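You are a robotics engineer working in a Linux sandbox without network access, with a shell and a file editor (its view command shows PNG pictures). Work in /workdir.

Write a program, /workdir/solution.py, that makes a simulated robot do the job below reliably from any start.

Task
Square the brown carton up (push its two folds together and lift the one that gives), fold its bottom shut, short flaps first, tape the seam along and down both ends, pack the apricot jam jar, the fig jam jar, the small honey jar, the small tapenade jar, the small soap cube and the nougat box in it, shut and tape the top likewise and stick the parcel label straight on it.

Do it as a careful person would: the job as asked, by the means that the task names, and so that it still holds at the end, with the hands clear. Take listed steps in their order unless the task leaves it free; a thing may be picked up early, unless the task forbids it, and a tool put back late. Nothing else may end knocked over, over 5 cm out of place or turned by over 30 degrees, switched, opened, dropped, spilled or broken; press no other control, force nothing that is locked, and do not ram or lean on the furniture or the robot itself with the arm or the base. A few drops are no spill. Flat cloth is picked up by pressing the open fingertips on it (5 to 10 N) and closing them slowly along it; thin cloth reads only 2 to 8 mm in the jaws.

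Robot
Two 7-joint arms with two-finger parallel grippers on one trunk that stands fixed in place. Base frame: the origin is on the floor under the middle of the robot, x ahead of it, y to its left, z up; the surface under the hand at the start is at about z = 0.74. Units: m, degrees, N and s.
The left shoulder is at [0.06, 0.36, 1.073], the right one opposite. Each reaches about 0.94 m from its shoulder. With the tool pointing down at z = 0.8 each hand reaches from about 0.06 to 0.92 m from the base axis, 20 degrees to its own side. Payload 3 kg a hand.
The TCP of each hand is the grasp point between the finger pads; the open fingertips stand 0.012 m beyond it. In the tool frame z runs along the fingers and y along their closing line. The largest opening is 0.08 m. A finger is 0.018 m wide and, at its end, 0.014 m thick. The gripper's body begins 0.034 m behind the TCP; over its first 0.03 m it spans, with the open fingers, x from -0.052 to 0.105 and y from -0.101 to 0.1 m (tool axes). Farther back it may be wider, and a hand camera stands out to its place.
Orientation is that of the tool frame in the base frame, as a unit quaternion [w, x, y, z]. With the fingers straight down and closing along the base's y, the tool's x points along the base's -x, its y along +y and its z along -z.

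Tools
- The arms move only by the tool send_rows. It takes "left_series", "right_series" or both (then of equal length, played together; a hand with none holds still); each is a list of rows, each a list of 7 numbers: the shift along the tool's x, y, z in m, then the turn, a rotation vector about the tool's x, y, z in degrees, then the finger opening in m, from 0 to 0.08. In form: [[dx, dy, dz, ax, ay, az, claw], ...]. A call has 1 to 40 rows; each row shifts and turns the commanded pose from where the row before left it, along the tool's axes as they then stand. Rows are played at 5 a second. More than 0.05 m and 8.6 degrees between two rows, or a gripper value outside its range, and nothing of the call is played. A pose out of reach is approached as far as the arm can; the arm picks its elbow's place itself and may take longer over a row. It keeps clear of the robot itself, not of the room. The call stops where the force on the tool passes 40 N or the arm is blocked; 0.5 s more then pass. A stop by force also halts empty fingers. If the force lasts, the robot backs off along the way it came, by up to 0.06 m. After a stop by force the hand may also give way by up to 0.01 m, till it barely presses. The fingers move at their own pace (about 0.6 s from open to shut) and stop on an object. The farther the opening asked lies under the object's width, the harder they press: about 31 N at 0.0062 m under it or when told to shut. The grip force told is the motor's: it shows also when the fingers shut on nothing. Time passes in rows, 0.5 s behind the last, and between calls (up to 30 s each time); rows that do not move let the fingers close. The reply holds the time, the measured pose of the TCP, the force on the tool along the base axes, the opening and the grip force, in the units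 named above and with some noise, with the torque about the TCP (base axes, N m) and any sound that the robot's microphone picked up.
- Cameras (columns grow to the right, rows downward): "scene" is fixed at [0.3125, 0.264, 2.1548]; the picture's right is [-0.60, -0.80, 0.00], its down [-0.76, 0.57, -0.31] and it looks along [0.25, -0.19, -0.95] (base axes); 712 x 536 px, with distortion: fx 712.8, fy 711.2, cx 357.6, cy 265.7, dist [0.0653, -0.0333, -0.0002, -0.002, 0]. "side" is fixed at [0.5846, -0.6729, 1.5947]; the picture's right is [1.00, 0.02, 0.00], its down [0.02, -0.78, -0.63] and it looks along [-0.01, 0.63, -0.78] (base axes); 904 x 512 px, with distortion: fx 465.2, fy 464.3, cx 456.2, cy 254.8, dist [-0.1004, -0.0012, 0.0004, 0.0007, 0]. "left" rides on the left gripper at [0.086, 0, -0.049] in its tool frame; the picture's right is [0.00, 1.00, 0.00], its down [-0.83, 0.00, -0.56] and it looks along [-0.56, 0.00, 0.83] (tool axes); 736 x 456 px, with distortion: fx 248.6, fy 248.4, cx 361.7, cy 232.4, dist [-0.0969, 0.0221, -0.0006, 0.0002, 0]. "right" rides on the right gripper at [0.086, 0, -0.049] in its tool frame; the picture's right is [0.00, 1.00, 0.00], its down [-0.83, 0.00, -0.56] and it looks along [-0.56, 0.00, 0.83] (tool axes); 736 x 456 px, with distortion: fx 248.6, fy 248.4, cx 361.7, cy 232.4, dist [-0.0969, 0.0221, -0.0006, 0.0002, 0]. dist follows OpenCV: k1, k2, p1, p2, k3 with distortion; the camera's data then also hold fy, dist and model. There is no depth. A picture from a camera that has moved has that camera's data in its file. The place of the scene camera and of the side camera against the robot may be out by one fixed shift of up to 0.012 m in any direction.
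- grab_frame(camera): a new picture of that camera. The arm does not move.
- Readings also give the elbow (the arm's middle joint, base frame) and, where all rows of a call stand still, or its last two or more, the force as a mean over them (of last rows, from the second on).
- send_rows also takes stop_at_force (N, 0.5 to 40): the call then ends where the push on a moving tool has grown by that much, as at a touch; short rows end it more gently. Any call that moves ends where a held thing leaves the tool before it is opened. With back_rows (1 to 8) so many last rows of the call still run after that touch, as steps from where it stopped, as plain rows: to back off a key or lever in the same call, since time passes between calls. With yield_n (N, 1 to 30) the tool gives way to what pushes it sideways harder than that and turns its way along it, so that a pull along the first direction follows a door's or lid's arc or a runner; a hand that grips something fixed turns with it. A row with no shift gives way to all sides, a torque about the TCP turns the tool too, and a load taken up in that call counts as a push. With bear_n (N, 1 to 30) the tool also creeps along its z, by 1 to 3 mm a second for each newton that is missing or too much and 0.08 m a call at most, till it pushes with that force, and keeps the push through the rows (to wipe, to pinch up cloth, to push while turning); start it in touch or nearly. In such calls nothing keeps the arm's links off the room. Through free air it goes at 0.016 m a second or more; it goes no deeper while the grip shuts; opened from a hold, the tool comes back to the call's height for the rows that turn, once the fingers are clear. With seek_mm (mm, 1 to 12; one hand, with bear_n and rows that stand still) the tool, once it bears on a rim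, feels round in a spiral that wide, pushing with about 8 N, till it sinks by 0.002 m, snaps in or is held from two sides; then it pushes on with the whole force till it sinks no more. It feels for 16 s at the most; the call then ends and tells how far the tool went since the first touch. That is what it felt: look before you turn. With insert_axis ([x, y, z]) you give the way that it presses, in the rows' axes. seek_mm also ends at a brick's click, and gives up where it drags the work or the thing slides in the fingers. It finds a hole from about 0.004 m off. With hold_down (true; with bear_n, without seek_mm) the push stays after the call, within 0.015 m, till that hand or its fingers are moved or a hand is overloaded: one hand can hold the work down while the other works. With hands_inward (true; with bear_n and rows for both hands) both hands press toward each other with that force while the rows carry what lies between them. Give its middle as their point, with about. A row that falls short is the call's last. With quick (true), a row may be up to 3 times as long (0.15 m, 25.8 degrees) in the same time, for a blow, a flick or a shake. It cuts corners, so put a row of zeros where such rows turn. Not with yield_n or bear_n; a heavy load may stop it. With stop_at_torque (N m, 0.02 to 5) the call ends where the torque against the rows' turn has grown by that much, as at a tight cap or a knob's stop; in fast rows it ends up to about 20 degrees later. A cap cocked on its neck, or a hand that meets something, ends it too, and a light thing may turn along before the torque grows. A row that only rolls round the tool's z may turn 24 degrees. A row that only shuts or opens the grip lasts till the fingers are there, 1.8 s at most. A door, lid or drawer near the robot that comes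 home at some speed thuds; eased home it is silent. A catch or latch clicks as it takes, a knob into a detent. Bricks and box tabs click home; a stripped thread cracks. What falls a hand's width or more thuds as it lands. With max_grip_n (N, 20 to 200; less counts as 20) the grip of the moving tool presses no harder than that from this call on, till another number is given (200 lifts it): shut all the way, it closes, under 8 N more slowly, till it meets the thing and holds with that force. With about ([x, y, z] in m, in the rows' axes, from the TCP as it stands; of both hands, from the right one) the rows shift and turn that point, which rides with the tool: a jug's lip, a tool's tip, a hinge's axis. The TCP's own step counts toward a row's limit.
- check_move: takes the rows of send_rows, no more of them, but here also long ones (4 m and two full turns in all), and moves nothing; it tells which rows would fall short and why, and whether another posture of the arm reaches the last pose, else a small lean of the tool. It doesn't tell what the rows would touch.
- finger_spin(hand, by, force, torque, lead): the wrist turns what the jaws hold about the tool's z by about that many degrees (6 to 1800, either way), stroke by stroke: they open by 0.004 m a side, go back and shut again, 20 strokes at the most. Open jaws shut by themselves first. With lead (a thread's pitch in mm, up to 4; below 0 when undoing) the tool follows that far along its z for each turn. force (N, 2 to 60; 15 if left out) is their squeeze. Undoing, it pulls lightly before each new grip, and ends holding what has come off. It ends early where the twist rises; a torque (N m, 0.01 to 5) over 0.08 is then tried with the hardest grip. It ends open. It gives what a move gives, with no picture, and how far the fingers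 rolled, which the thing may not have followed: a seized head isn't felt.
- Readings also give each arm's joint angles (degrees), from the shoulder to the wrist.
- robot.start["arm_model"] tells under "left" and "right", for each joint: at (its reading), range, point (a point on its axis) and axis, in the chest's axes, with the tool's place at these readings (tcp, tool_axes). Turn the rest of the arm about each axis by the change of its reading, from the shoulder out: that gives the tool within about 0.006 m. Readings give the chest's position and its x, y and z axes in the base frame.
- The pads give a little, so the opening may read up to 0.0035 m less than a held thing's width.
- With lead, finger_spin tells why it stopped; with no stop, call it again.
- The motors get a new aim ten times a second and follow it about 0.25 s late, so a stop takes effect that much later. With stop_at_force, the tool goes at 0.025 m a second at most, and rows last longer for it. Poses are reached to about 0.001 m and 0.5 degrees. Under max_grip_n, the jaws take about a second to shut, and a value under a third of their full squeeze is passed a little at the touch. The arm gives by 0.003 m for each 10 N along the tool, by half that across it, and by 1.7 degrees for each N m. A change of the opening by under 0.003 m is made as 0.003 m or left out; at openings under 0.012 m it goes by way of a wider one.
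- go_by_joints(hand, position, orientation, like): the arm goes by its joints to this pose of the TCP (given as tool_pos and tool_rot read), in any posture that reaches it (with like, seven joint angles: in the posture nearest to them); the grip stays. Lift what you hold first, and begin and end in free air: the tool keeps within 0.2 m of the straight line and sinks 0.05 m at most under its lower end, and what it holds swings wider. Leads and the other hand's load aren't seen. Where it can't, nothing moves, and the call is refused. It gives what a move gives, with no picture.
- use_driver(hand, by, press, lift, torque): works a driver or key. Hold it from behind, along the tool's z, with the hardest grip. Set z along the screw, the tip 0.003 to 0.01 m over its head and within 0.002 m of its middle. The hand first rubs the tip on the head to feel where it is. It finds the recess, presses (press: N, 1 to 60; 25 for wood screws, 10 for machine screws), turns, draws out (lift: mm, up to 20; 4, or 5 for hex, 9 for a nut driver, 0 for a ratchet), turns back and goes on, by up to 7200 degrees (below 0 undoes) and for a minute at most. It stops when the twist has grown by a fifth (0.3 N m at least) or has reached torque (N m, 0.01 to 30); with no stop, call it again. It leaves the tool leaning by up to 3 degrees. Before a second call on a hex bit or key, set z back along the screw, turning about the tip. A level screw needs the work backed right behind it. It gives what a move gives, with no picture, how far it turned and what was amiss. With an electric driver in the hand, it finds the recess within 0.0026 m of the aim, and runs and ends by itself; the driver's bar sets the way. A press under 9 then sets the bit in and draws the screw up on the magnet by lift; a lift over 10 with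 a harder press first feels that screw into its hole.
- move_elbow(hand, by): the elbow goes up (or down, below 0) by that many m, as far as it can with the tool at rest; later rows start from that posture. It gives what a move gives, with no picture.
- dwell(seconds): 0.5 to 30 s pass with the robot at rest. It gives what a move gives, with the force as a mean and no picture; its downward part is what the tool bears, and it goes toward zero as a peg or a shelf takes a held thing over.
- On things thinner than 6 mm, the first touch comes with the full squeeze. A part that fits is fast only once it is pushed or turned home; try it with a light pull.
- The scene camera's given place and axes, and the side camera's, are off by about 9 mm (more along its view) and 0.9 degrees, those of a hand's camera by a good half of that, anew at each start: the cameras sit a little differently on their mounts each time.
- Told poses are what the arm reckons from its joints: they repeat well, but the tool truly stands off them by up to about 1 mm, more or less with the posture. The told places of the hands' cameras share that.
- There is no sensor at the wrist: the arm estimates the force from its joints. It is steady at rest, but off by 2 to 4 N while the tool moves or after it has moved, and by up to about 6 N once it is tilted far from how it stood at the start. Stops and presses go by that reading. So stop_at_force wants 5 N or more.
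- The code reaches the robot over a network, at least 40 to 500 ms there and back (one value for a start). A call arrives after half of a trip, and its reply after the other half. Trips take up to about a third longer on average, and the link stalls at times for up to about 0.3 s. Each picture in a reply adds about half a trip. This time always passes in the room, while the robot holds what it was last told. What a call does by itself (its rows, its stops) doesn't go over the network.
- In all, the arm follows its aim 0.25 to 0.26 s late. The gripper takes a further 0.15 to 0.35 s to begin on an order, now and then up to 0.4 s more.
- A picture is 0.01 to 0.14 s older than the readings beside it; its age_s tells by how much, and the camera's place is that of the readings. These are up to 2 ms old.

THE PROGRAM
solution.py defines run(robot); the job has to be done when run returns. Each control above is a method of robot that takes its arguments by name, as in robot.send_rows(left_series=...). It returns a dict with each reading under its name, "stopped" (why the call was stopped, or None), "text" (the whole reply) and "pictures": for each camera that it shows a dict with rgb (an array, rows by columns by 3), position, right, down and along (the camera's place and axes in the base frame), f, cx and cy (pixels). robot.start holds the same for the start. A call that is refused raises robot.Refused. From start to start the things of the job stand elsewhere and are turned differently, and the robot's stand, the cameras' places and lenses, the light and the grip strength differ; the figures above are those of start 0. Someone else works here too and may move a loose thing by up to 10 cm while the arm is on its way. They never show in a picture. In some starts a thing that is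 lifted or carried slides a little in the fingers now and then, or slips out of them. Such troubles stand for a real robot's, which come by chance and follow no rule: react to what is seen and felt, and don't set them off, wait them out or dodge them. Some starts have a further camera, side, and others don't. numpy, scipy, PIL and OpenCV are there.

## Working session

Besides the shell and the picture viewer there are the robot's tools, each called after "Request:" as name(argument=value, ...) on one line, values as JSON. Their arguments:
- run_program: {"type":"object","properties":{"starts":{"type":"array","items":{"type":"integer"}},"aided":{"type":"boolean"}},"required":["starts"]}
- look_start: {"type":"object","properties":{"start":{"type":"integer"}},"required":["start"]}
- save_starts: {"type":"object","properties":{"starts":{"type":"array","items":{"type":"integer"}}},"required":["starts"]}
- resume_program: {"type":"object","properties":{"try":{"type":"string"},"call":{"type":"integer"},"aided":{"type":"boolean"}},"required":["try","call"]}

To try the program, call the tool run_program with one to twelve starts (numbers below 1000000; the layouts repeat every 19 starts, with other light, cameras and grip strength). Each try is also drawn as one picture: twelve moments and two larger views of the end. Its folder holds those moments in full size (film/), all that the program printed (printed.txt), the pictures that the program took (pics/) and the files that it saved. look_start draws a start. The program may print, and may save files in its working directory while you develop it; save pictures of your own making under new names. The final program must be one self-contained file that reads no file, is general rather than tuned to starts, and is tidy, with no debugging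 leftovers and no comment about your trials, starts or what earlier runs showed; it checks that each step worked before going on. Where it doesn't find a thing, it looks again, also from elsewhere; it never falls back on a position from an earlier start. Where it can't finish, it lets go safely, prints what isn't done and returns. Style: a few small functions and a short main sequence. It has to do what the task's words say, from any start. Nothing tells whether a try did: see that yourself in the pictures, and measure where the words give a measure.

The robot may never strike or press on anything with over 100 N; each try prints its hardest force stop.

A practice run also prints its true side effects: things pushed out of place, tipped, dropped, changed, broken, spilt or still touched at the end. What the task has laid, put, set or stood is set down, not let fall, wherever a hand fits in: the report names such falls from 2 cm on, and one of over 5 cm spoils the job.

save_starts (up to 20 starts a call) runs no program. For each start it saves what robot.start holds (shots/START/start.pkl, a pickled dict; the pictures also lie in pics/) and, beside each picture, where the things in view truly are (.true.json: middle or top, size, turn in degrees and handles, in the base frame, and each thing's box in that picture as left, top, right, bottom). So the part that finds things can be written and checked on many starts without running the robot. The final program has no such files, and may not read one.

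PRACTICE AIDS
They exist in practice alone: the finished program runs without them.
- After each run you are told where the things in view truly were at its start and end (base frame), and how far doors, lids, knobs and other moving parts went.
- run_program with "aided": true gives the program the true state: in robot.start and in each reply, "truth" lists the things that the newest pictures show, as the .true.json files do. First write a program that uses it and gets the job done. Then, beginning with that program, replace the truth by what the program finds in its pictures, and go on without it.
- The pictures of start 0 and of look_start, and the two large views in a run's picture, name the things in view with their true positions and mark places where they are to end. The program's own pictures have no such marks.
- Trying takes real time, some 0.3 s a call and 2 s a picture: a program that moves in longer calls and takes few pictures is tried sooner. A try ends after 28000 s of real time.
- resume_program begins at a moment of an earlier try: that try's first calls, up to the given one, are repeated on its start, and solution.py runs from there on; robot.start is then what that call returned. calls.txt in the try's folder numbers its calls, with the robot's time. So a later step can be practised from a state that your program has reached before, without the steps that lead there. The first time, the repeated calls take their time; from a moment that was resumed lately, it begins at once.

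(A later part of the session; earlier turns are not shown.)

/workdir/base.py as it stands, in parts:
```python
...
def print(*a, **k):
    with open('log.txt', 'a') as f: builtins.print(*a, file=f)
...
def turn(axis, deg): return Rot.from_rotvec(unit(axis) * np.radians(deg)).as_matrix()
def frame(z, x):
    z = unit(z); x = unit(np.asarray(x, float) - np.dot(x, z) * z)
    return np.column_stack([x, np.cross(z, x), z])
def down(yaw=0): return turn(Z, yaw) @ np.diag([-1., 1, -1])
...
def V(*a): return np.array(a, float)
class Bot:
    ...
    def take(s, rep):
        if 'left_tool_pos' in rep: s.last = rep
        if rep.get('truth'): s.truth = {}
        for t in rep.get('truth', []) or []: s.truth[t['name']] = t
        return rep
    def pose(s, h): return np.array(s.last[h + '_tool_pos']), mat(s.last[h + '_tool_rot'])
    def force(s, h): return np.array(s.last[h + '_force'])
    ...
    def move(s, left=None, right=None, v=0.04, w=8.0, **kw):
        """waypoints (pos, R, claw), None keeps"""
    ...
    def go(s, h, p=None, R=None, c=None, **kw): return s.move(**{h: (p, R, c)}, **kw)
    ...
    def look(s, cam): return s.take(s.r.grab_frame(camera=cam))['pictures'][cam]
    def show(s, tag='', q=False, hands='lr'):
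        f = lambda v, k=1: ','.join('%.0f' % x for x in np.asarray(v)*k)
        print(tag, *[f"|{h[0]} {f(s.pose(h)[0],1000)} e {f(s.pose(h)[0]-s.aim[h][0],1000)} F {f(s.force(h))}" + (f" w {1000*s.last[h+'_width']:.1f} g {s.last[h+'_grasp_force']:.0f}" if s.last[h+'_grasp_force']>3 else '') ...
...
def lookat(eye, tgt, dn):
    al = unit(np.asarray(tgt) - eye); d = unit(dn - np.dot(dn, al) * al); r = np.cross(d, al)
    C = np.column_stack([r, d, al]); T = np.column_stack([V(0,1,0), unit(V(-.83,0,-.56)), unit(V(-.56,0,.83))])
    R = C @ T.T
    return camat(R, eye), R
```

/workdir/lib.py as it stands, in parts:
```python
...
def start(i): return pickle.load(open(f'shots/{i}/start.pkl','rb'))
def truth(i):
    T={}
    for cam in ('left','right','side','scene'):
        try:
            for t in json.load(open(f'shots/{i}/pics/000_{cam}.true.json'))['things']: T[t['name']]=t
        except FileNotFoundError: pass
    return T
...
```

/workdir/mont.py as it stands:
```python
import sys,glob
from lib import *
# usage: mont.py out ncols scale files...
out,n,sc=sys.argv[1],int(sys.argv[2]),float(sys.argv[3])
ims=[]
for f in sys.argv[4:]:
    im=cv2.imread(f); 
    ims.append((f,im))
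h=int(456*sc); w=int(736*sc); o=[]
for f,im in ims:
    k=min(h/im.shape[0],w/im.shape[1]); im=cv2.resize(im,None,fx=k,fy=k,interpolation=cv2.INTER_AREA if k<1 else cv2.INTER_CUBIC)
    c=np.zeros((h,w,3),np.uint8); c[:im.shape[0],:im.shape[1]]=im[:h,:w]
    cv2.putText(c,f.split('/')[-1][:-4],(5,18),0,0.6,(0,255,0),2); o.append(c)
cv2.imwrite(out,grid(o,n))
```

View /workdir/start0/pics/000_scene.png

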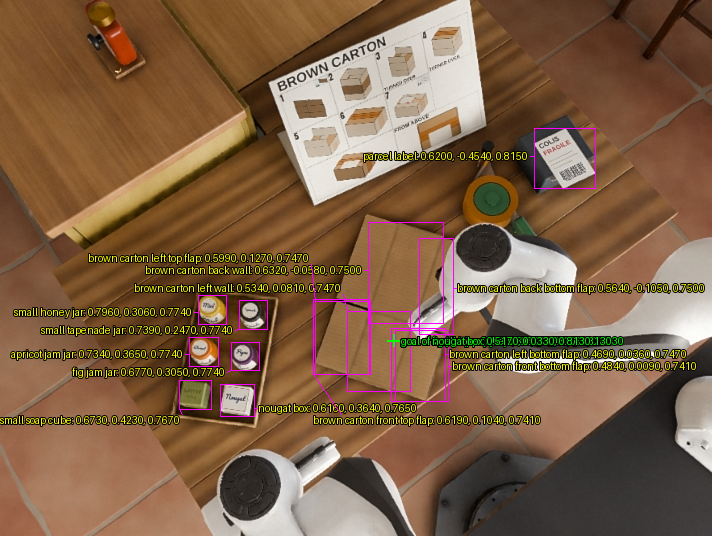

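View /workdir/start0/pics/000_side.png

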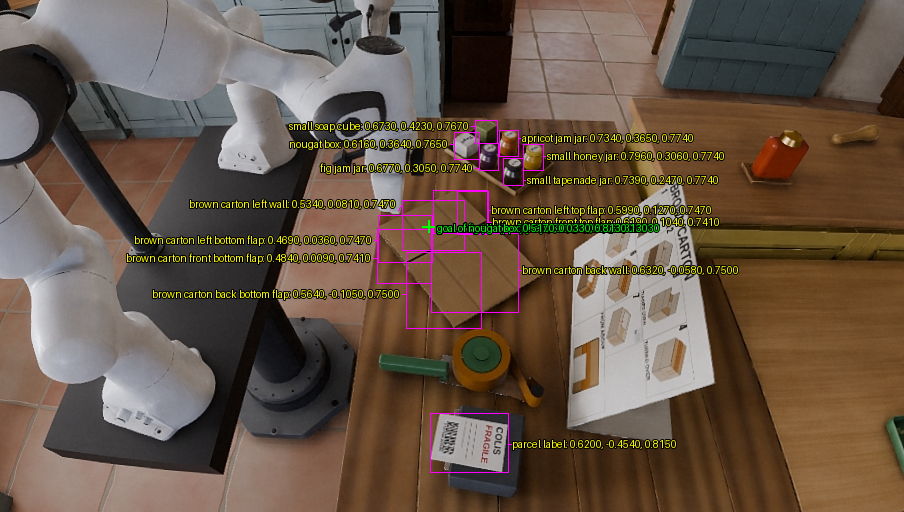

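```bash
cd /workdir; python -c "
from lib import *
for k,t in truth(13).items(): print({a:b for a,b in t.items() if a not in('box',)})
print(start(0)['arm_model']['right'])
"; ls runs/011_start13/* | head -50
```

```text
{'name': 'brown carton', 'centre': [0.579, 0.154, 0.741], 'size': [0.2, 0.095, 0.003], 'yaw': -90.0, 'tilt': 0, 'foot_top_z': [0.74, 0.743]}
{'name': 'apricot jam jar', 'centre': [0.694, 0.478, 0.774], 'size': [0.049, 0.049, 0.058], 'yaw': -47.0, 'tilt': 0, 'foot_top_z': [0.745, 0.803]}
{'name': 'brown carton inside', 'top': [0.537, 0.154, 0.813], 'size': [0.188, 0.128], 'yaw': -90.0}
{'name': 'fig jam jar', 'centre': [0.75, 0.419, 0.774], 'size': [0.049, 0.049, 0.058], 'yaw': -47.0, 'tilt': 0, 'foot_top_z': [0.745, 0.803]}
{'name': 'small honey jar', 'centre': [0.756, 0.537, 0.774], 'size': [0.049, 0.049, 0.058], 'yaw': -47.0, 'tilt': 0, 'foot_top_z': [0.745, 0.803]}
{'name': 'small tapenade jar', 'centre': [0.812, 0.477, 0.774], 'size': [0.049, 0.049, 0.058], 'yaw': -47.0, 'tilt': 0, 'foot_top_z': [0.745, 0.803]}
{'name': 'small soap cube', 'centre': [0.632, 0.42, 0.767], 'size': [0.046, 0.046, 0.045], 'yaw': -47.0, 'tilt': 0, 'foot_top_z': [0.745, 0.79]}
{'name': 'nougat box', 'centre': [0.688, 0.36, 0.765], 'size': [0.05, 0.05, 0.04], 'yaw': -47.0, 'tilt': 0, 'foot_top_z': [0.745, 0.785]}
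{'name': 'parcel label', 'centre': [0.64, -0.364, 0.815], 'size': [0.076, 0.114, 0.0], 'yaw': -76.0, 'tilt': 0, 'foot_top_z': [0.814, 0.816]}
{'name': 'brown carton back top flap', 'centre': [0.663, 0.015, 0.75], 'handles': [[0.69, 0.015, 0.75]], 'moves': 'turns', 'axis': [-0.01, 1.0, 0.0], 'pivot': [0.627, 0.014, 0.75], 'now': 0.0, 'shut_open': [90.0, 0.0]}
{'name': 'brown carton back wall', 'centre': [0.58, 0.014, 0.75], 'moves': 'turns', 'axis': [-1.0, -0.01, 0.0], 'pivot': [0.581, -0.086, 0.748], 'now': 178.0, 'shut_open': [90.0, 0.0]}
{'name': 'goods tray', 'centre': [0.722, 0.449, 0.748], 'size': [0.165, 0.26, 0.016], 'yaw': -47.0, 'tilt': 0, 'foot_top_z': [0.74, 0.756]}
{'name': 'green tape gun', 'centre': [0.619, -0.202, 0.769], 'size': [0.307, 0.125, 0.058], 'yaw': -2.0, 'tilt': 0, 'foot_top_z': [0.74, 0.798], 'handles': [[0.526, -0.217, 0.769]]}
{'name': 'brown carton back bottom flap', 'centre': [0.497, 0.013, 0.75], 'handles': [[0.47, -0.019, 0.75]], 'moves': 'turns', 'axis': [0.01, -1.0, 0.0], 'pivot': [0.533, 0.014, 0.75], 'now': 0.0, 'shut_open': [90.0, 0.0]}
{'name': 'brown carton front top flap', 'centre': [0.662, 0.155, 0.741], 'handles': [[0.689, 0.155, 0.741]], 'moves': 'turns', 'axis': [0.01, -1.0, 0.0], 'pivot': [0.626, 0.154, 0.741], 'now': 0.0, 'shut_open': [90.0, 0.0]}
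{'name': 'brown carton left bottom flap', 'centre': [0.499, 0.183, 0.747], 'handles': [[0.472, 0.161, 0.748]], 'moves': 'turns', 'axis': [0.01, -1.0, 0.03], 'pivot': [0.535, 0.184, 0.747], 'now': 0.0, 'shut_open': [90.0, 0.0]}
{'at': [31.03, 3.09, 5.77, 128.62, -0.41, 48.26, 37.08], 'range': [[-164.0, 164.0], [-99.0, 99.0], [-164.0, 164.0], [6.0, 174.0], [-164.0, 164.0], [-33.0, 179.0], [-209.0, 119.0]], 'point': [[0.06, -0.36, 0.0], [0.06, -0.36, 0.0], [0.0746, -0.3512, 0.3155], [0.1405, -0.3019, 0.3111], [0.4135, -0.0965, 0.1173], [0.4135, -0.0965, 0.1173], [0.4838, -0.0434, 0.0104]], 'axis': [[0.0, 0.0, 1.0], [-0.5154, 0.8569, 0.0], [0.0461, 0.0277, 0.9986], [-0.5989, 0.8008, 0.0054], [0.5959, 0.4501, -0.6651], [-0.6027, 0.798, 0.0], [0.0007, 0.0006, -1.0]], 'slides': [False, False, False, False, False, False, False], 'tcp': [0.4839, -0.0433, -0.0896], 'tool_axes': [[-1.0, 0.0003, -0.0007], [0.0003, 1.0, 0.0006], [0.0007, 0.0006, -1.0]]}
runs/011_start13/calls.txt
runs/011_start13/film.png
runs/011_start13/log.txt
runs/011_start13/printed.txt
runs/011_start13/solution.py

runs/011_start13/film:
00_0s.png
01_5s.png
02_10s.png
03_15s.png
04_20s.png
05_27s.png
06_32s.png
07_39s.png
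08_44s.png
09_49s.png
10_80s.png
11_80s.png

runs/011_start13/pics:
000_left.json
000_left.png
000_right.json
000_right.png
000_scene.json
000_scene.png
000_side.json
000_side.png
003_scene.json
003_scene.png
018_side.json
018_side.png
033_side.json
033_side.png
044_scene.json
044_scene.png
```

```bash
cd /workdir; cat > e.py <<'EOF'
def gun(b, tag=''):
    t = b.truth.get('green tape gun', {})
    p, R = b.pose('right')
    if t: print(tag, 'gun in tool', R.T@(V(*t['centre'])-p)*1000, R.T@(V(*t['handles'][0])-p)*1000, t['yaw'], t['tilt'], 'T', b.last['right_torque'], [k for k in b.truth if 'tape' in k])
def run(robot):
    b = Bot(robot)
    G = turn(Z, -2); g0 = V(0.619,-0.202,0.769)
    grip = V(-0.045,-0.016,0.0)
    p = g0 + G@grip; R = down(-2)
    b.go('right', p+0.1*Z, R, 0.05); b.go('right', p, v=0.02); b.look('right')
    b.go('right', c=0.0); b.move(right=[(),(),()]); b.look('side'); b.show('grip'); gun(b)
    b.go('right', p+0.03*Z, v=0.005); b.look('side'); b.take(robot.dwell(seconds=1)); b.show('lift'); gun(b)
    b.go('right', p+0.25*Z, v=0.02); b.look('side'); b.take(robot.dwell(seconds=1)); b.show('lift', 1); gun(b)
    R = frame(Y, Z)
    b.go('right', V(0.62,-0.15,1.05), R, v=0.02, w=6); b.look('side'); b.take(robot.dwell(seconds=1)); b.show('turned', 1); gun(b)
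    pl, Rl = lookat(V(0.56,0.08,0.86), V(0.56,-0.15,0.80), -Z)
    b.go('left', V(0.5,0.25,1.05)); b.go('left', pl, Rl); b.look('left'); b.show('left',1)
EOF
cat base.py e.py > solution.py
```

```text
(no output)
```

Request:
run_program(starts=[13], aided=true)

```text
start 13: the program ran to its end; ended at 29 s after 18 calls; force stops 0; side effects: pc gun is still touched; picture: runs/012_start13/film.png
truly, at the start (base frame, m): brown carton middle [0.579, 0.154, 0.741], turned -90.0 degrees; apricot jam jar middle [0.694, 0.478, 0.774], turned -47.0 degrees; brown carton inside top [0.537, 0.154, 0.813], turned -90.0 degrees; fig jam jar middle [0.75, 0.419, 0.774], turned -47.0 degrees; small honey jar middle [0.756, 0.537, 0.774], turned -47.0 degrees; small tapenade jar middle [0.812, 0.477, 0.774], turned -47.0 degrees; small soap cube middle [0.632, 0.42, 0.767], turned -47.0 degrees; nougat box middle [0.688, 0.36, 0.765], turned -47.0 degrees; parcel label middle [0.64, -0.364, 0.815], turned -76.0 degrees; brown carton back top flap middle [0.663, 0.015, 0.75], turned to 0.0 degrees (shut 90.0, open 0.0); brown carton back wall middle [0.58, 0.014, 0.75], turned to 178.0 degrees (shut 90.0, open 0.0); goods tray middle [0.722, 0.449, 0.748], turned -47.0 degrees; green tape gun middle [0.619, -0.202, 0.769], turned -2.0 degrees; brown carton back bottom flap middle [0.497, 0.013, 0.75], turned to 0.0 degrees (shut 90.0, open 0.0); brown carton front top flap middle [0.662, 0.155, 0.741], turned to 0.0 degrees (shut 90.0, open 0.0); brown carton left bottom flap middle [0.499, 0.183, 0.747], turned to 0.0 degrees (shut 90.0, open 0.0)
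truly, at the end (base frame, m): apricot jam jar middle [0.694, 0.478, 0.774], turned -47.0 degrees; brown carton inside top [0.538, 0.152, 0.813], turned -89.0 degrees; fig jam jar middle [0.75, 0.419, 0.774], turned -47.0 degrees; small honey jar middle [0.756, 0.537, 0.774], turned -47.0 degrees; small tapenade jar middle [0.812, 0.477, 0.774], turned -47.0 degrees; small soap cube middle [0.632, 0.42, 0.767], turned -47.0 degrees; nougat box middle [0.688, 0.36, 0.765], turned -47.0 degrees; parcel label middle [0.64, -0.364, 0.815], turned -76.0 degrees; green tape gun middle [0.637, -0.15, 1.003], turned 88.0 degrees; brown carton back wall middle [0.582, 0.013, 0.75], turned to 178.0 degrees (shut 90.0, open 0.0); brown carton back bottom flap middle [0.499, 0.012, 0.75], turned to 0.0 degrees (shut 90.0, open 0.0); brown carton back top flap middle [0.665, 0.014, 0.75], turned to 0.0 degrees (shut 90.0, open 0.0); brown carton front bottom flap middle [0.497, 0.152, 0.742], turned to 0.6 degrees (shut 90.0, open 0.0); brown carton left wall middle [0.58, 0.183, 0.747], turned to 2.0 degrees (shut 90.0, open 0.0); brown carton left bottom flap middle [0.5, 0.182, 0.748], turned to -1.3 degrees (shut 90.0, open 0.0); brown carton front top flap middle [0.663, 0.154, 0.742], turned to 0.6 degrees (shut 90.0, open 0.0)
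truly, parts that move: brown carton back top flap turns from 90 (shut) to 0 (open) degrees: 0 at the start, 0 to 0 on the way, 0 at the end; brown carton back wall turns from 90 (shut) to 0 (open) degrees: 178 at the start, 178 to 178 on the way, 178 at the end; brown carton back bottom flap turns from 90 (shut) to 0 (open) degrees: 0 at the start, 0 to 0 on the way, 0 at the end; brown carton front top flap turns from 90 (shut) to 0 (open) degrees: 0 at the start, 0 to 0.6 on the way, 0.6 at the end; brown carton left bottom flap turns from 90 (shut) to 0 (open) degrees: 0 at the start, -1.3 to 0 on the way, -1.3 at the end; brown carton front bottom flap turns from 90 (shut) to 0 (open) degrees: 0 at the start, 0 to 0.6 on the way, 0.6 at the end; brown carton right wall turns from 90 (shut) to 0 (open) degrees: 2 at the start, 2 to 2 on the way, 2 at the end; brown carton right bottom flap turns from 90 (shut) to 0 (open) degrees: -0 at the start, -0 to -0 on the way, -0 at the end
```

```bash
cd /workdir; ./L; ls runs/012*/pics | grep png; cat runs/012*/calls.txt | cut -c1-80
```

```text
runs/012_start13 07:43:38
grip |l 523,451,1013 e 0,0,0 F 0,0,-1 |r 573,-216,769 e -0,0,-0 F -3,2,-0 w 21.9 g 45 | th 2 [.579, .154, .741] -90.0 0
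 gun in tool [-46.1557 16.7792 -.3609] [47.314 -.4079 -.2046] -2.0 0 T [-.36, -.57, -.1] ['small tapenade jar', 'green tape gun']
lift |l 524,451,1013 e 0,-0,0 F 0,0,-1 |r 573,-217,798 e -0,-0,-1 F -0,2,-5 w 21.9 g 44 | th 2 [.579, .154, .741] -90.0 0
 gun in tool [-46.1674 17.3874 -.7667] [47.3366 .3874 -.7977] -2.0 0 T [-.25, .24, -.13] ['small tapenade jar', 'green tape gun']
lift |l 524,451,1013 e 0,0,0 F -0,-0,-1 q -12,-9,1,138,0,51,-11 |r 573,-217,1018 e -1,-0,-1 F -0,2,-5 w 21.9 g 45 q 15,1,1,126,0,53,17 | th 2 [.579, .154, .741] -90.0 0
 gun in tool [-45.7772 17.0734 -.0673] [47.7268 .0734 -.0983] -2.0 0 T [-.25, .26, -.11] ['small tapenade jar', 'green tape gun']
turned |l 524,451,1013 e 0,0,0 F 0,-0,-0 q -12,-9,1,138,0,51,-11 |r 620,-150,1049 e 0,-0,-1 F -0,0,-2 w 21.9 g 45 q -2,19,2,118,90,90,42 | th 2 [.579, .154, .741] -90.0 0
 gun in tool [-46.4539 17.7617 .3 ] [47.6007 .0411 -.5523] 30.0 90 T [-.39, .08, .3] ['small tapenade jar', 'green tape gun']
NOTE ['the left wrist leant on something, up to 48 N']
STOPPED stopped in row 17 (left hand): the arm was blocked (hand on something outside); the comman
left |l 559,32,836 e 0,0,0 F 0,2,-6 q -8,54,22,108,84,83,12 |r 620,-150,1050 e -0,0,-0 F 2,-1,-4 w 21.9 g 45 q -2,19,2,118,90,89,42 | th 2 None None None
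000_left.png
000_right.png
000_scene.png
000_side.png
003_right.png
007_side.png
009_side.png
013_side.png
017_side.png
022_left.png
1 2.2 s send_rows
2 3.9 s send_rows
3 4.0 s grab_frame
4 5.8 s send_rows
5 7.0 s send_rows
6 7.1 s grab_frame
7 9.0 s send_rows
8 9.1 s grab_frame
9 10.8 s dwell
10 13.6 s send_rows
11 13.7 s grab_frame
12 15.4 s dwell
13 20.1 s send_rows
14 20.2 s grab_frame
15 21.9 s dwell
16 23.7 s send_rows
17 28.4 s send_rows
18 28.6 s grab_frame
```

```bash
cd /workdir; P=runs/012_start13/pics; python mont.py v/a.png 2 1 $P/003_right.png $P/013_side.png $P/017_side.png $P/022_left.png
```

```text
(no output)
```

View /workdir/v/a.png

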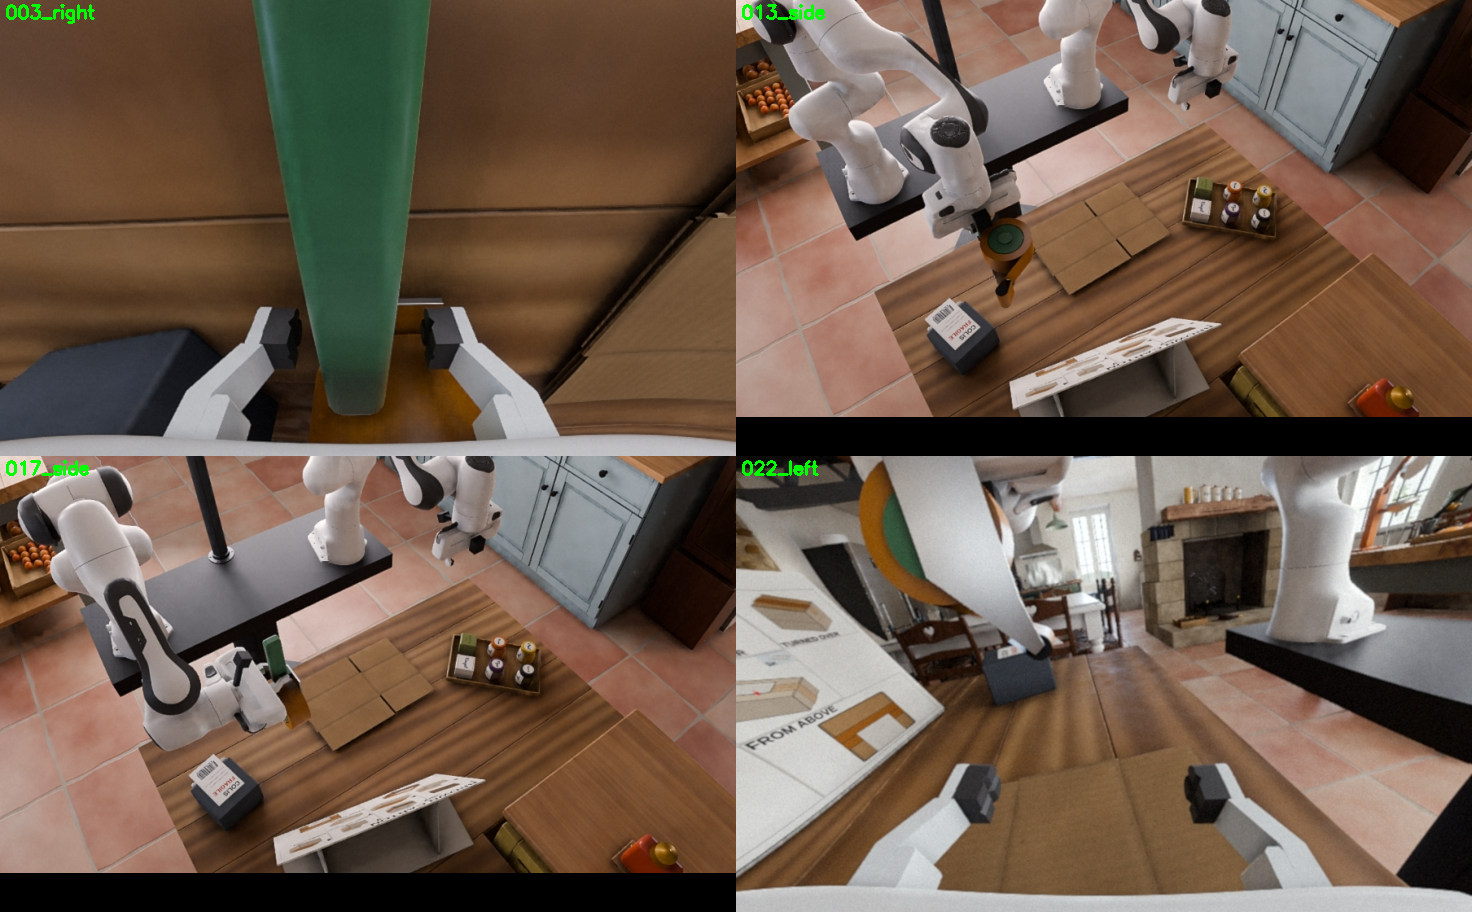

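```bash
cd /workdir; cat >> base.py <<'EOF'
ROLLER = V(-0.188,-0.034,0.0)
def gunat(p, lean=0., c=None):
    """roller centre at p, seam along -X; lean>0: handle toward the robot"""
    R = turn(Y, -lean) @ frame(Y, Z)
    return (np.asarray(p,float) - R@ROLLER, R, c)
def gun(b, tag=''):
    t = b.truth.get('green tape gun', {})
    p, R = b.pose('right')
    f = lambda v, k=1: ','.join('%.0f' % x for x in np.asarray(v)*k)
    print(tag, 'roller', f(p+R@ROLLER,1000), 'e', f(p+R@ROLLER-b.aim['right'][0]-b.aim['right'][1]@ROLLER,1000), 'F', f(b.force('right')), 'T', f(b.last['right_torque'],100), 'w %.1f'%(1000*b.last['right_width']),
        ('gun ' + f(R.T@(V(*t['centre'])-p),1000) + ' ' + f(R.T@(V(*t['handles'][0])-p),1000)) if t else '', [k for k in b.truth if 'tape' in k and 'jar' not in k and 'gun' not in k] or '')
EOF
cat > e.py <<'EOF'
def run(robot):
    b = Bot(robot)
    pl, Rl = lookat(V(0.62,0.0,0.88), V(0.62,-0.2,0.72), -Z)
    b.move(right=gunat(V(0.70,-0.2,0.80)), left=(V(0.55,0.2,1.0),))
    b.go('left', pl, Rl)
    b.move(right=gunat(V(0.70,-0.2,0.757)), v=0.01); b.look('left'); gun(b)
    for z in (0.753,0.751,0.749):
        b.move(right=[gunat(V(0.70,-0.2,z)),(),()], v=0.002); gun(b)
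    for x in (0.695,0.69,0.68,0.66,0.63,0.60,0.57):
        b.move(right=[gunat(V(x,-0.2,0.749)),(),()], v=0.005); gun(b)
    b.look('left')
    for z in (0.755,0.765,0.78):
        b.move(right=[gunat(V(0.57,-0.2,z)),(),()], v=0.003); gun(b)
    b.look('left')
    for a in range(10,71,10):
        b.move(right=[gunat(V(0.57,-0.2,0.78), -a),(),()], w=3); gun(b,a)
        if a in (30,50,70): b.look('left')
    b.move(right=[gunat(V(0.57,-0.2,0.83), -30),(),()], v=0.01,w=5); gun(b); b.look('left'); b.look('side')
EOF
cat base.py e.py > solution.py
```

```text
(no output)
```

Request:
resume_program(try="012_start13", call=15, aided=true)

```text
start 13: the program ran to its end; ended at 68 s after 32 calls; force stops 0; side effects: pc carton back is still touched; pc carton back top is still touched; pc gun is still touched; picture: runs/013_start13/film.png
truly, at the start (base frame, m): brown carton middle [0.579, 0.154, 0.741], turned -90.0 degrees; apricot jam jar middle [0.694, 0.478, 0.774], turned -47.0 degrees; brown carton inside top [0.537, 0.154, 0.813], turned -90.0 degrees; fig jam jar middle [0.75, 0.419, 0.774], turned -47.0 degrees; small honey jar middle [0.756, 0.537, 0.774], turned -47.0 degrees; small tapenade jar middle [0.812, 0.477, 0.774], turned -47.0 degrees; small soap cube middle [0.632, 0.42, 0.767], turned -47.0 degrees; nougat box middle [0.688, 0.36, 0.765], turned -47.0 degrees; parcel label middle [0.64, -0.364, 0.815], turned -76.0 degrees; brown carton back top flap middle [0.663, 0.015, 0.75], turned to 0.0 degrees (shut 90.0, open 0.0); brown carton back wall middle [0.58, 0.014, 0.75], turned to 178.0 degrees (shut 90.0, open 0.0); goods tray middle [0.722, 0.449, 0.748], turned -47.0 degrees; green tape gun middle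 [0.619, -0.202, 0.769], turned -2.0 degrees; brown carton back bottom flap middle [0.497, 0.013, 0.75], turned to 0.0 degrees (shut 90.0, open 0.0); brown carton front top flap middle [0.662, 0.155, 0.741], turned to 0.0 degrees (shut 90.0, open 0.0); brown carton left bottom flap middle [0.499, 0.183, 0.747], turned to 0.0 degrees (shut 90.0, open 0.0)
truly, at the end (base frame, m): apricot jam jar middle [0.694, 0.478, 0.774], turned -47.0 degrees; brown carton inside top [0.537, 0.145, 0.816], turned -89.0 degrees; fig jam jar middle [0.75, 0.419, 0.774], turned -47.0 degrees; small honey jar middle [0.756, 0.537, 0.774], turned -47.0 degrees; small tapenade jar middle [0.812, 0.477, 0.774], turned -47.0 degrees; small soap cube middle [0.632, 0.42, 0.767], turned -47.0 degrees; nougat box middle [0.688, 0.36, 0.765], turned -47.0 degrees; parcel label middle [0.64, -0.364, 0.815], turned -76.0 degrees; green tape gun middle [0.685, -0.201, 0.926], turned -179.0 degrees; brown carton back top flap middle [0.663, 0.009, 0.748], turned to 0.3 degrees (shut 90.0, open 0.0); brown carton back wall middle [0.581, 0.008, 0.748], turned to 178.0 degrees (shut 90.0, open 0.0); brown carton back bottom flap middle [0.498, 0.007, 0.748], turned to 0.0 degrees (shut 90.0, open 0.0); brown carton front top flap middle [0.662, 0.149, 0.745], turned to 0.0 degrees (shut 90.0, open 0.0); brown carton left top flap middle [0.658, 0.179, 0.752], turned to -0.0 degrees (shut 90.0, open 0.0); brown carton left wall middle [0.579, 0.178, 0.752], turned to 2.0 degrees (shut 90.0, open 0.0); brown carton front bottom flap middle [0.496, 0.147, 0.745], turned to -0.0 degrees (shut 90.0, open 0.0)
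truly, parts that move: brown carton back top flap turns from 90 (shut) to 0 (open) degrees: 0 at the start, 0 to 0.4 on the way, 0.3 at the end; brown carton back wall turns from 90 (shut) to 0 (open) degrees: 178 at the start, 178 to 178 on the way, 178 at the end; brown carton back bottom flap turns from 90 (shut) to 0 (open) degrees: 0 at the start, 0 to 0 on the way, 0 at the end; brown carton front top flap turns from 90 (shut) to 0 (open) degrees: 0 at the start, 0 to 0 on the way, 0 at the end; brown carton left bottom flap turns from 90 (shut) to 0 (open) degrees: 0 at the start, 0 to 0 on the way, 0 at the end; brown carton front bottom flap turns from 90 (shut) to 0 (open) degrees: 0 at the start, 0 to 0 on the way, -0 at the end; brown carton left wall turns from 90 (shut) to 0 (open) degrees: 2 at the start, 2 to 2 on the way, 2 at the end; brown carton left top flap turns from 90 (shut) to 0 (open) degrees: 0 at the start, 0 to 0 on the way, -0 at the end
```

```bash
cd /workdir; ./L; P=$(ls -d runs/* | tail -1)/pics; python mont.py v/a.png 2 1 $(ls $P/*left.png | tail -7) $(ls $P/*side.png | tail -1)
```

```text
runs/013_start13 07:48:32
 roller 700,-200,757 e -0,-0,0 F 1,0,-3 T -24,12,43 w 21.9 gun -46,17,0 48,0,0 
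 roller 698,-200,753 e -2,0,-0 F 1,0,-2 T -35,9,48 w 21.9 gun -46,17,-0 47,0,-0 
 roller 699,-200,751 e -1,-0,0 F 1,1,-1 T -35,16,44 w 21.9 gun -46,17,0 48,1,0 
 roller 699,-200,752 e -1,-0,3 F 2,0,4 T -38,23,42 w 21.9 gun -46,18,0 48,0,0 
 roller 694,-199,751 e -1,1,2 F 2,-1,4 T -11,16,36 w 21.9 gun -46,17,-1 48,0,-1 
 roller 688,-200,751 e -2,0,2 F 2,0,4 T -5,14,37 w 21.9 gun -46,17,-0 48,-0,-0 
 roller 679,-200,752 e -1,0,3 F 2,-0,4 T 4,25,44 w 21.9 gun -46,17,-0 48,0,-0 
 roller 659,-199,752 e -1,1,3 F 3,-1,4 T 0,34,58 w 21.9 gun -46,17,-1 48,0,-1 
 roller 629,-200,751 e -1,0,2 F 2,-1,5 T -8,31,32 w 21.9 gun -46,17,-0 48,0,-0 
 roller 599,-199,751 e -1,1,2 F 3,-2,6 T -14,31,58 w 21.9 gun -46,16,-0 48,0,-0 
 roller 569,-199,751 e -1,1,2 F 2,0,7 T -20,39,51 w 21.9 gun -46,17,-0 48,0,-0 
 roller 569,-200,755 e -1,0,-0 F 1,-1,-2 T -39,27,45 w 21.9 gun -46,17,-0 47,-0,-0 
 roller 569,-200,766 e -1,0,1 F 0,1,-3 T -36,18,28 w 21.9 gun -47,17,-0 47,-0,-0 
 roller 569,-200,780 e -1,0,-0 F 1,1,-5 T -20,10,33 w 21.9 gun -46,17,-0 47,-0,-0 
10 roller 569,-200,780 e -1,0,0 F 0,-0,-3 T -31,6,35 w 21.9 gun -46,17,0 47,-0,0 
20 roller 569,-200,780 e -1,0,-0 F 1,0,-5 T 0,16,52 w 21.9 gun -46,17,-0 48,-0,-0 
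30 roller 569,-199,780 e -1,1,0 F 2,-1,-2 T -38,-10,64 w 21.9 gun -46,17,-0 47,0,-0 
40 roller 569,-199,780 e -1,1,0 F 2,-1,-1 T -57,-6,63 w 21.9 gun -47,17,-0 47,-0,-0 
50 roller 569,-199,780 e -1,1,-0 F 2,-1,-3 T -37,-13,63 w 21.9 gun -46,18,-0 47,0,0 
60 roller 571,-200,795 e 1,0,15 F 5,-1,21 T -65,86,60 w 21.9 gun -46,17,-0 48,0,-0 
NOTE ['the right wrist leant on something, up to 22 N']
STOPPED stopped in row 3 (right hand): the arm was blocked; the commanded pose is now the measured
70 roller 573,-200,799 e 0,-0,-0 F 0,-0,-4 T -27,-3,48 w 21.9 gun -46,18,-0 48,-0,-1 
NOTE ['the right wrist leant on something, up to 10 N']
 roller 570,-200,828 e 0,-0,-2 F 0,0,-4 T -18,-7,20 w 21.9 gun -46,17,-1 47,0,-0 
```

View /workdir/v/a.png

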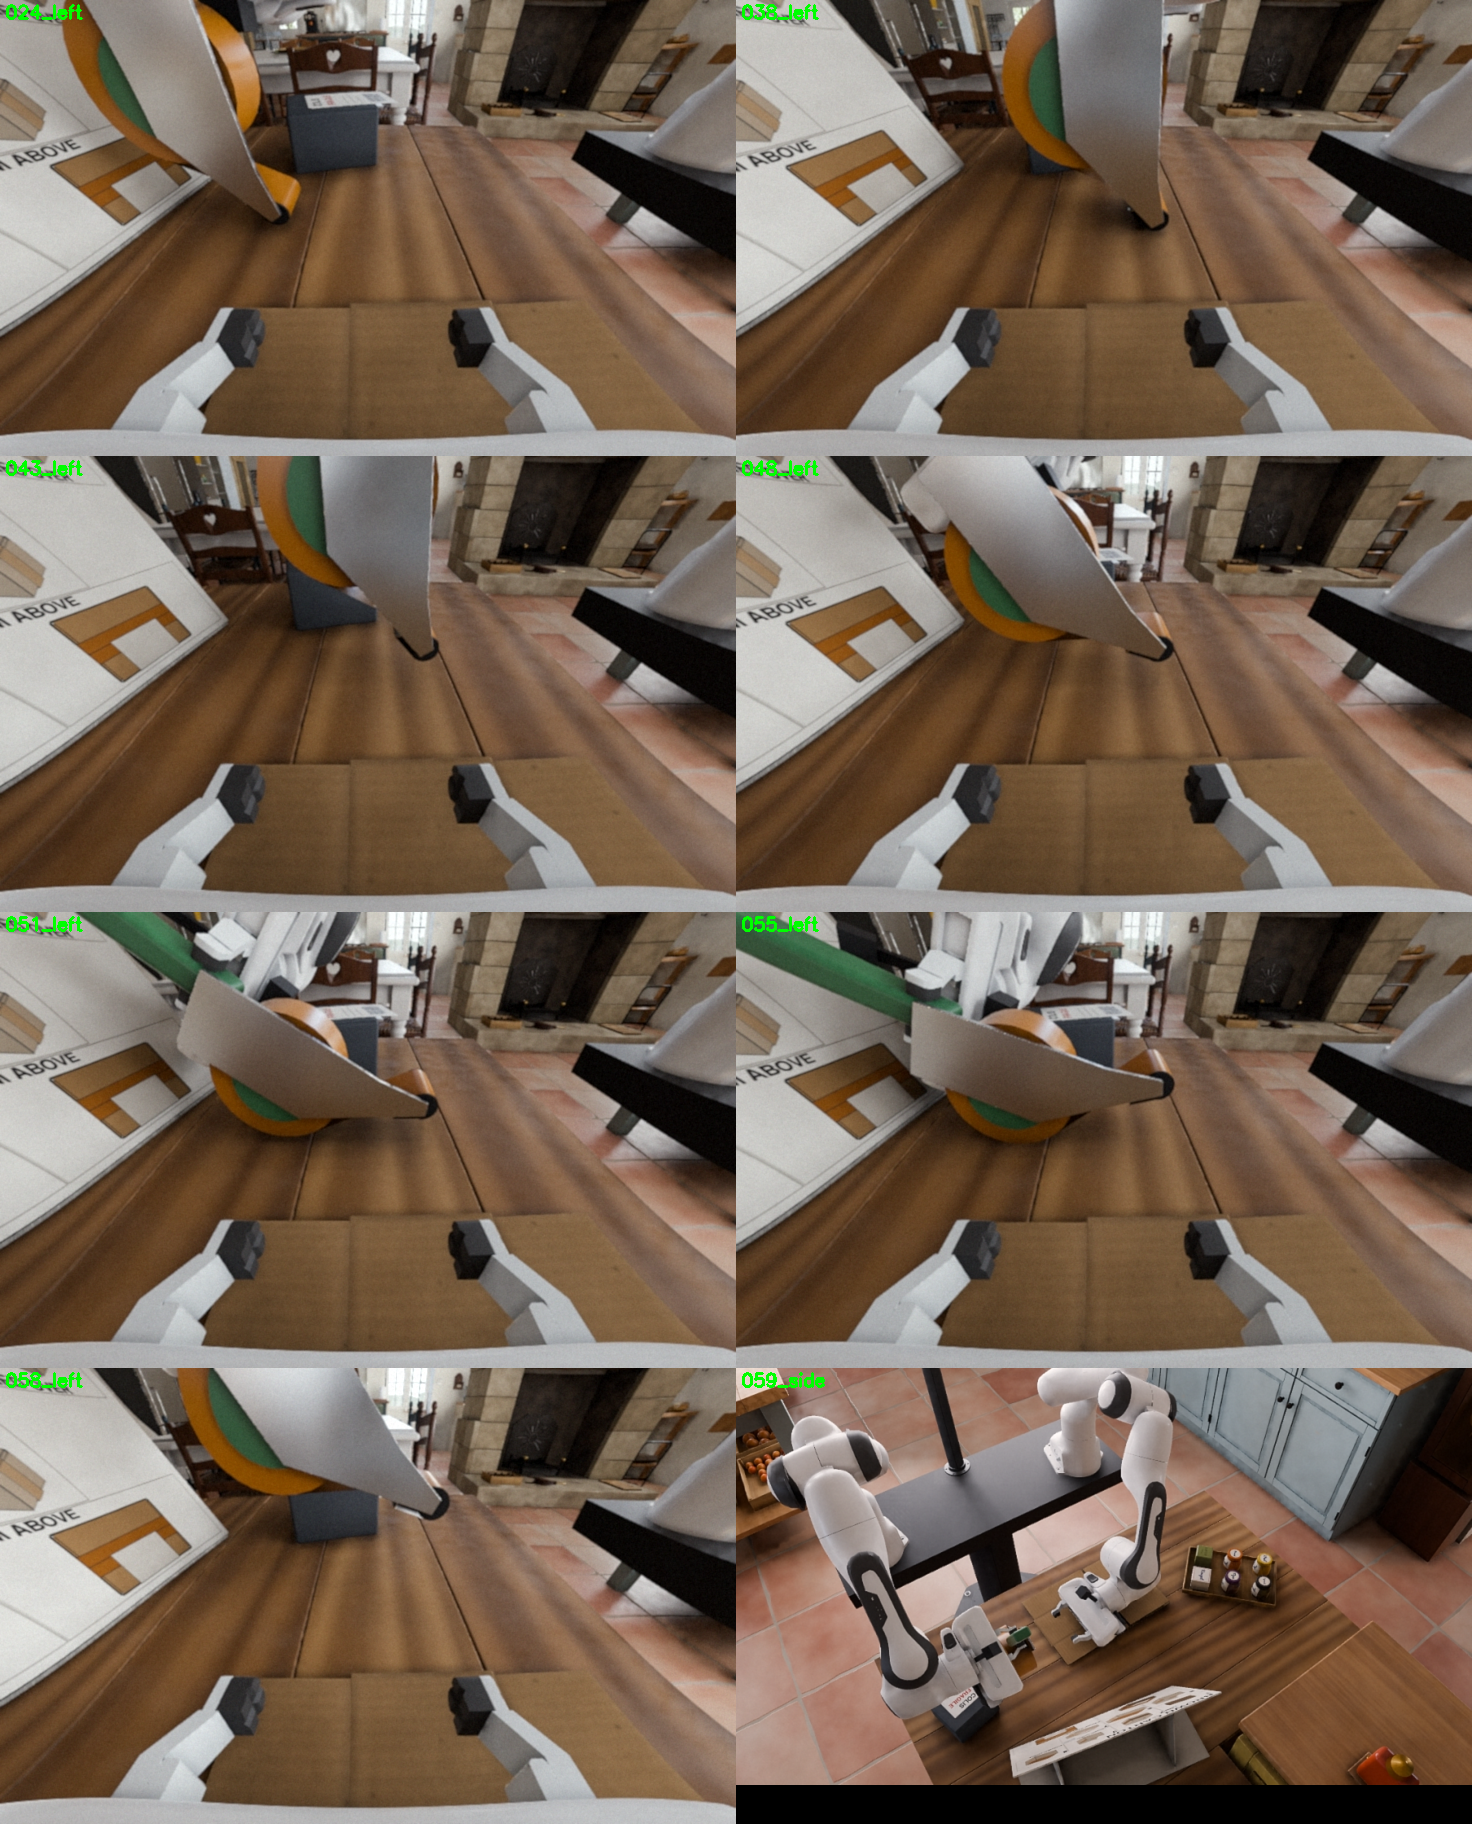

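```bash
cd /workdir; cat > e.py <<'EOF'
def run(robot):
    b = Bot(robot)
    Rl = turn(X,-10)@frame(-Z, Y)
    Rl = frame(V(0,-0.3,-1), -Y)
    b.move(right=gunat(V(0.68,-0.02,0.80)), left=(V(0.55,0.2,1.0),Rl,0.08))
    b.go('left', V(0.58,0.12,0.79)); b.go('left', V(0.58,0.12,0.758), v=0.005)
    b.move(right=gunat(V(0.68,-0.02,0.768)), v=0.01); gun(b); b.show()
    for z in (0.762,0.759,0.757):
        b.move(right=[gunat(V(0.68,-0.02,z)),(),()], v=0.002); gun(b)
    for x in (0.675,0.66,0.63,0.60,0.57,0.54):
        b.move(right=[gunat(V(x,-0.02,0.757)),(),()], v=0.005); gun(b)
    b.look('left'); b.show()
    for z in (0.765,0.78,0.80):
        b.move(right=[gunat(V(0.54,-0.02,z)),(),()], v=0.003); gun(b)
    b.look('left')
    for a in range(10,51,10):
        b.move(right=[gunat(V(0.54,-0.02,0.80), -a),(),()], w=3); gun(b,a)
        if a in (30,50): b.look('left')
    b.move(right=[gunat(V(0.52,-0.02,0.83), -50),(),()], v=0.005,w=5); gun(b); b.look('left'); b.look('side'); b.show()
EOF
cat base.py e.py > solution.py
```

```text
(no output)
```

Request:
resume_program(try="012_start13", call=15, aided=true)

```text
start 13: the program ran to its end; ended at 65 s after 28 calls; force stops 0; side effects: pc carton left is still touched; pc carton left bottom is still touched; pc carton left top is still touched; pc gun is still touched; picture: runs/014_start13/film.png
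truly, at the start (base frame, m): brown carton middle [0.579, 0.154, 0.741], turned -90.0 degrees; apricot jam jar middle [0.694, 0.478, 0.774], turned -47.0 degrees; brown carton inside top [0.537, 0.154, 0.813], turned -90.0 degrees; fig jam jar middle [0.75, 0.419, 0.774], turned -47.0 degrees; small honey jar middle [0.756, 0.537, 0.774], turned -47.0 degrees; small tapenade jar middle [0.812, 0.477, 0.774], turned -47.0 degrees; small soap cube middle [0.632, 0.42, 0.767], turned -47.0 degrees; nougat box middle [0.688, 0.36, 0.765], turned -47.0 degrees; parcel label middle [0.64, -0.364, 0.815], turned -76.0 degrees; brown carton back top flap middle [0.663, 0.015, 0.75], turned to 0.0 degrees (shut 90.0, open 0.0); brown carton back wall middle [0.58, 0.014, 0.75], turned to 178.0 degrees (shut 90.0, open 0.0); goods tray middle [0.722, 0.449, 0.748], turned -47.0 degrees; green tape gun middle [0.619, -0.202, 0.769], turned -2.0 degrees; brown carton back bottom flap middle [0.497, 0.013, 0.75], turned to 0.0 degrees (shut 90.0, open 0.0); brown carton front top flap middle [0.662, 0.155, 0.741], turned to 0.0 degrees (shut 90.0, open 0.0); brown carton left bottom flap middle [0.499, 0.183, 0.747], turned to 0.0 degrees (shut 90.0, open 0.0)
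truly, at the end (base frame, m): apricot jam jar middle [0.694, 0.478, 0.774], turned -47.0 degrees; fig jam jar middle [0.75, 0.419, 0.774], turned -47.0 degrees; small honey jar middle [0.756, 0.537, 0.774], turned -47.0 degrees; small tapenade jar middle [0.812, 0.477, 0.774], turned -47.0 degrees; small soap cube middle [0.632, 0.42, 0.767], turned -47.0 degrees; nougat box middle [0.688, 0.36, 0.765], turned -47.0 degrees; parcel label middle [0.64, -0.364, 0.815], turned -76.0 degrees; brown carton left wall middle [0.58, 0.184, 0.747], turned to 2.0 degrees (shut 90.0, open 0.0); green tape gun middle [0.66, -0.02, 0.883], turned 180.0 degrees; brown carton front top flap middle [0.663, 0.154, 0.742], turned to 0.1 degrees (shut 90.0, open 0.0); brown carton front bottom flap middle [0.497, 0.153, 0.742], turned to 0.2 degrees (shut 90.0, open 0.0); brown carton left top flap middle [0.659, 0.184, 0.747], turned to 0.2 degrees (shut 90.0, open 0.0); brown carton left bottom flap middle [0.5, 0.184, 0.747], turned to 0.0 degrees (shut 90.0, open 0.0); brown carton back wall middle [0.581, 0.014, 0.75], turned to 178.0 degrees (shut 90.0, open 0.0); brown carton back top flap middle [0.663, 0.014, 0.749], turned to 0.4 degrees (shut 90.0, open 0.0); brown carton back bottom flap middle [0.498, 0.014, 0.75], turned to 0.0 degrees (shut 90.0, open 0.0)
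truly, parts that move: brown carton back top flap turns from 90 (shut) to 0 (open) degrees: 0 at the start, 0 to 0.4 on the way, 0.4 at the end; brown carton back wall turns from 90 (shut) to 0 (open) degrees: 178 at the start, 178 to 178 on the way, 178 at the end; brown carton back bottom flap turns from 90 (shut) to 0 (open) degrees: 0 at the start, 0 to 0 on the way, 0 at the end; brown carton front top flap turns from 90 (shut) to 0 (open) degrees: 0 at the start, 0 to 0.1 on the way, 0.1 at the end; brown carton left bottom flap turns from 90 (shut) to 0 (open) degrees: 0 at the start, 0 to 0 on the way, 0 at the end; brown carton left wall turns from 90 (shut) to 0 (open) degrees: 2 at the start, 2 to 2 on the way, 2 at the end; brown carton front bottom flap turns from 90 (shut) to 0 (open) degrees: 0 at the start, 0 to 0.2 on the way, 0.2 at the end; brown carton left top flap turns from 90 (shut) to 0 (open) degrees: 0 at the start, 0 to 0.2 on the way, 0.2 at the end
```

```bash
cd /workdir; ./L; P=$(ls -d runs/* | tail -1)/pics; python mont.py v/a.png 2 0.8 $(ls $P/*left.png | tail -5) $(ls $P/*side.png | tail -1)
```

```text
runs/014_start13 07:53:00
 roller 679,-20,768 e -1,-0,-0 F 0,-1,-4 T -21,17,36 w 21.9 gun -46,17,-1 47,-0,-1 
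 |l 581,120,765 e 1,-0,7 F -4,1,18 |r 713,-20,956 e -1,-0,-0 F 0,-1,-4 w 21.9 g 46 | th 2 [.579, .154, .741] -90.0 0
 roller 679,-20,762 e -1,-0,0 F 1,-1,-2 T -29,17,47 w 21.9 gun -46,18,0 48,-0,0 
 roller 680,-20,762 e -1,-0,3 F 2,-1,6 T -37,28,46 w 21.9 gun -46,17,0 47,0,0 
 roller 680,-20,762 e -0,0,5 F 2,-0,7 T -36,37,53 w 21.9 gun -46,17,-0 47,0,-0 
 roller 675,-20,762 e 0,0,5 F 2,-0,8 T -11,30,36 w 21.9 gun -46,17,-0 47,-0,0 
 roller 660,-19,762 e 0,1,5 F 3,-1,10 T -9,33,48 w 21.9 gun -46,17,0 48,-1,-1 
 roller 630,-19,762 e -0,1,5 F 2,-0,11 T -38,34,35 w 21.9 gun -46,17,-0 48,0,-0 
 roller 599,-18,762 e -1,2,5 F 2,-1,12 T -39,38,29 w 21.9 gun -46,17,-0 48,0,-0 
 roller 570,-18,762 e -0,2,5 F 3,0,12 T -28,43,60 w 21.9 gun -46,17,-1 48,-0,-0 
 roller 540,-18,762 e 0,2,5 F 3,-1,10 T -3,42,48 w 21.9 gun -46,17,-0 48,-0,0 
 |l 581,120,765 e 1,-0,7 F -3,1,17 |r 574,-19,950 e 0,1,5 F 3,-1,10 w 21.9 g 45 | th 2 None None None
 roller 539,-20,765 e -1,0,-0 F 4,0,-4 T -16,20,58 w 21.9 gun -46,17,-0 47,0,-0 
 roller 540,-20,781 e -0,0,1 F 1,-0,-4 T -27,9,29 w 21.9 gun -46,17,-0 47,-1,0 
 roller 540,-20,801 e -0,0,1 F -0,0,-4 T -20,5,16 w 21.9 gun -46,17,-0 47,-1,-0 
10 roller 540,-19,800 e 0,1,0 F 1,0,-4 T -9,24,45 w 21.9 gun -47,17,-0 47,-0,-0 
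20 roller 539,-20,800 e -1,-0,-0 F 3,-1,-2 T -37,-5,70 w 21.9 gun -46,17,0 48,-0,0 
30 roller 539,-20,801 e -1,-0,1 F 2,-1,-2 T -53,3,58 w 21.9 gun -46,17,0 48,0,-0 
40 roller 539,-20,800 e -1,0,0 F 1,0,-4 T -28,-6,51 w 21.9 gun -47,17,0 47,0,-0 
50 roller 539,-20,801 e -1,0,1 F -0,-0,-2 T -38,-9,43 w 21.9 gun -46,17,0 47,-0,0 
 roller 519,-20,831 e -1,0,1 F 1,-0,-4 T -14,-9,38 w 21.9 gun -47,17,0 47,-0,-1 
 |l 582,120,765 e 2,-0,7 F -2,1,17 |r 685,-20,926 e -1,-0,1 F 1,-0,-4 w 21.9 g 45 | th 2 None None None
```

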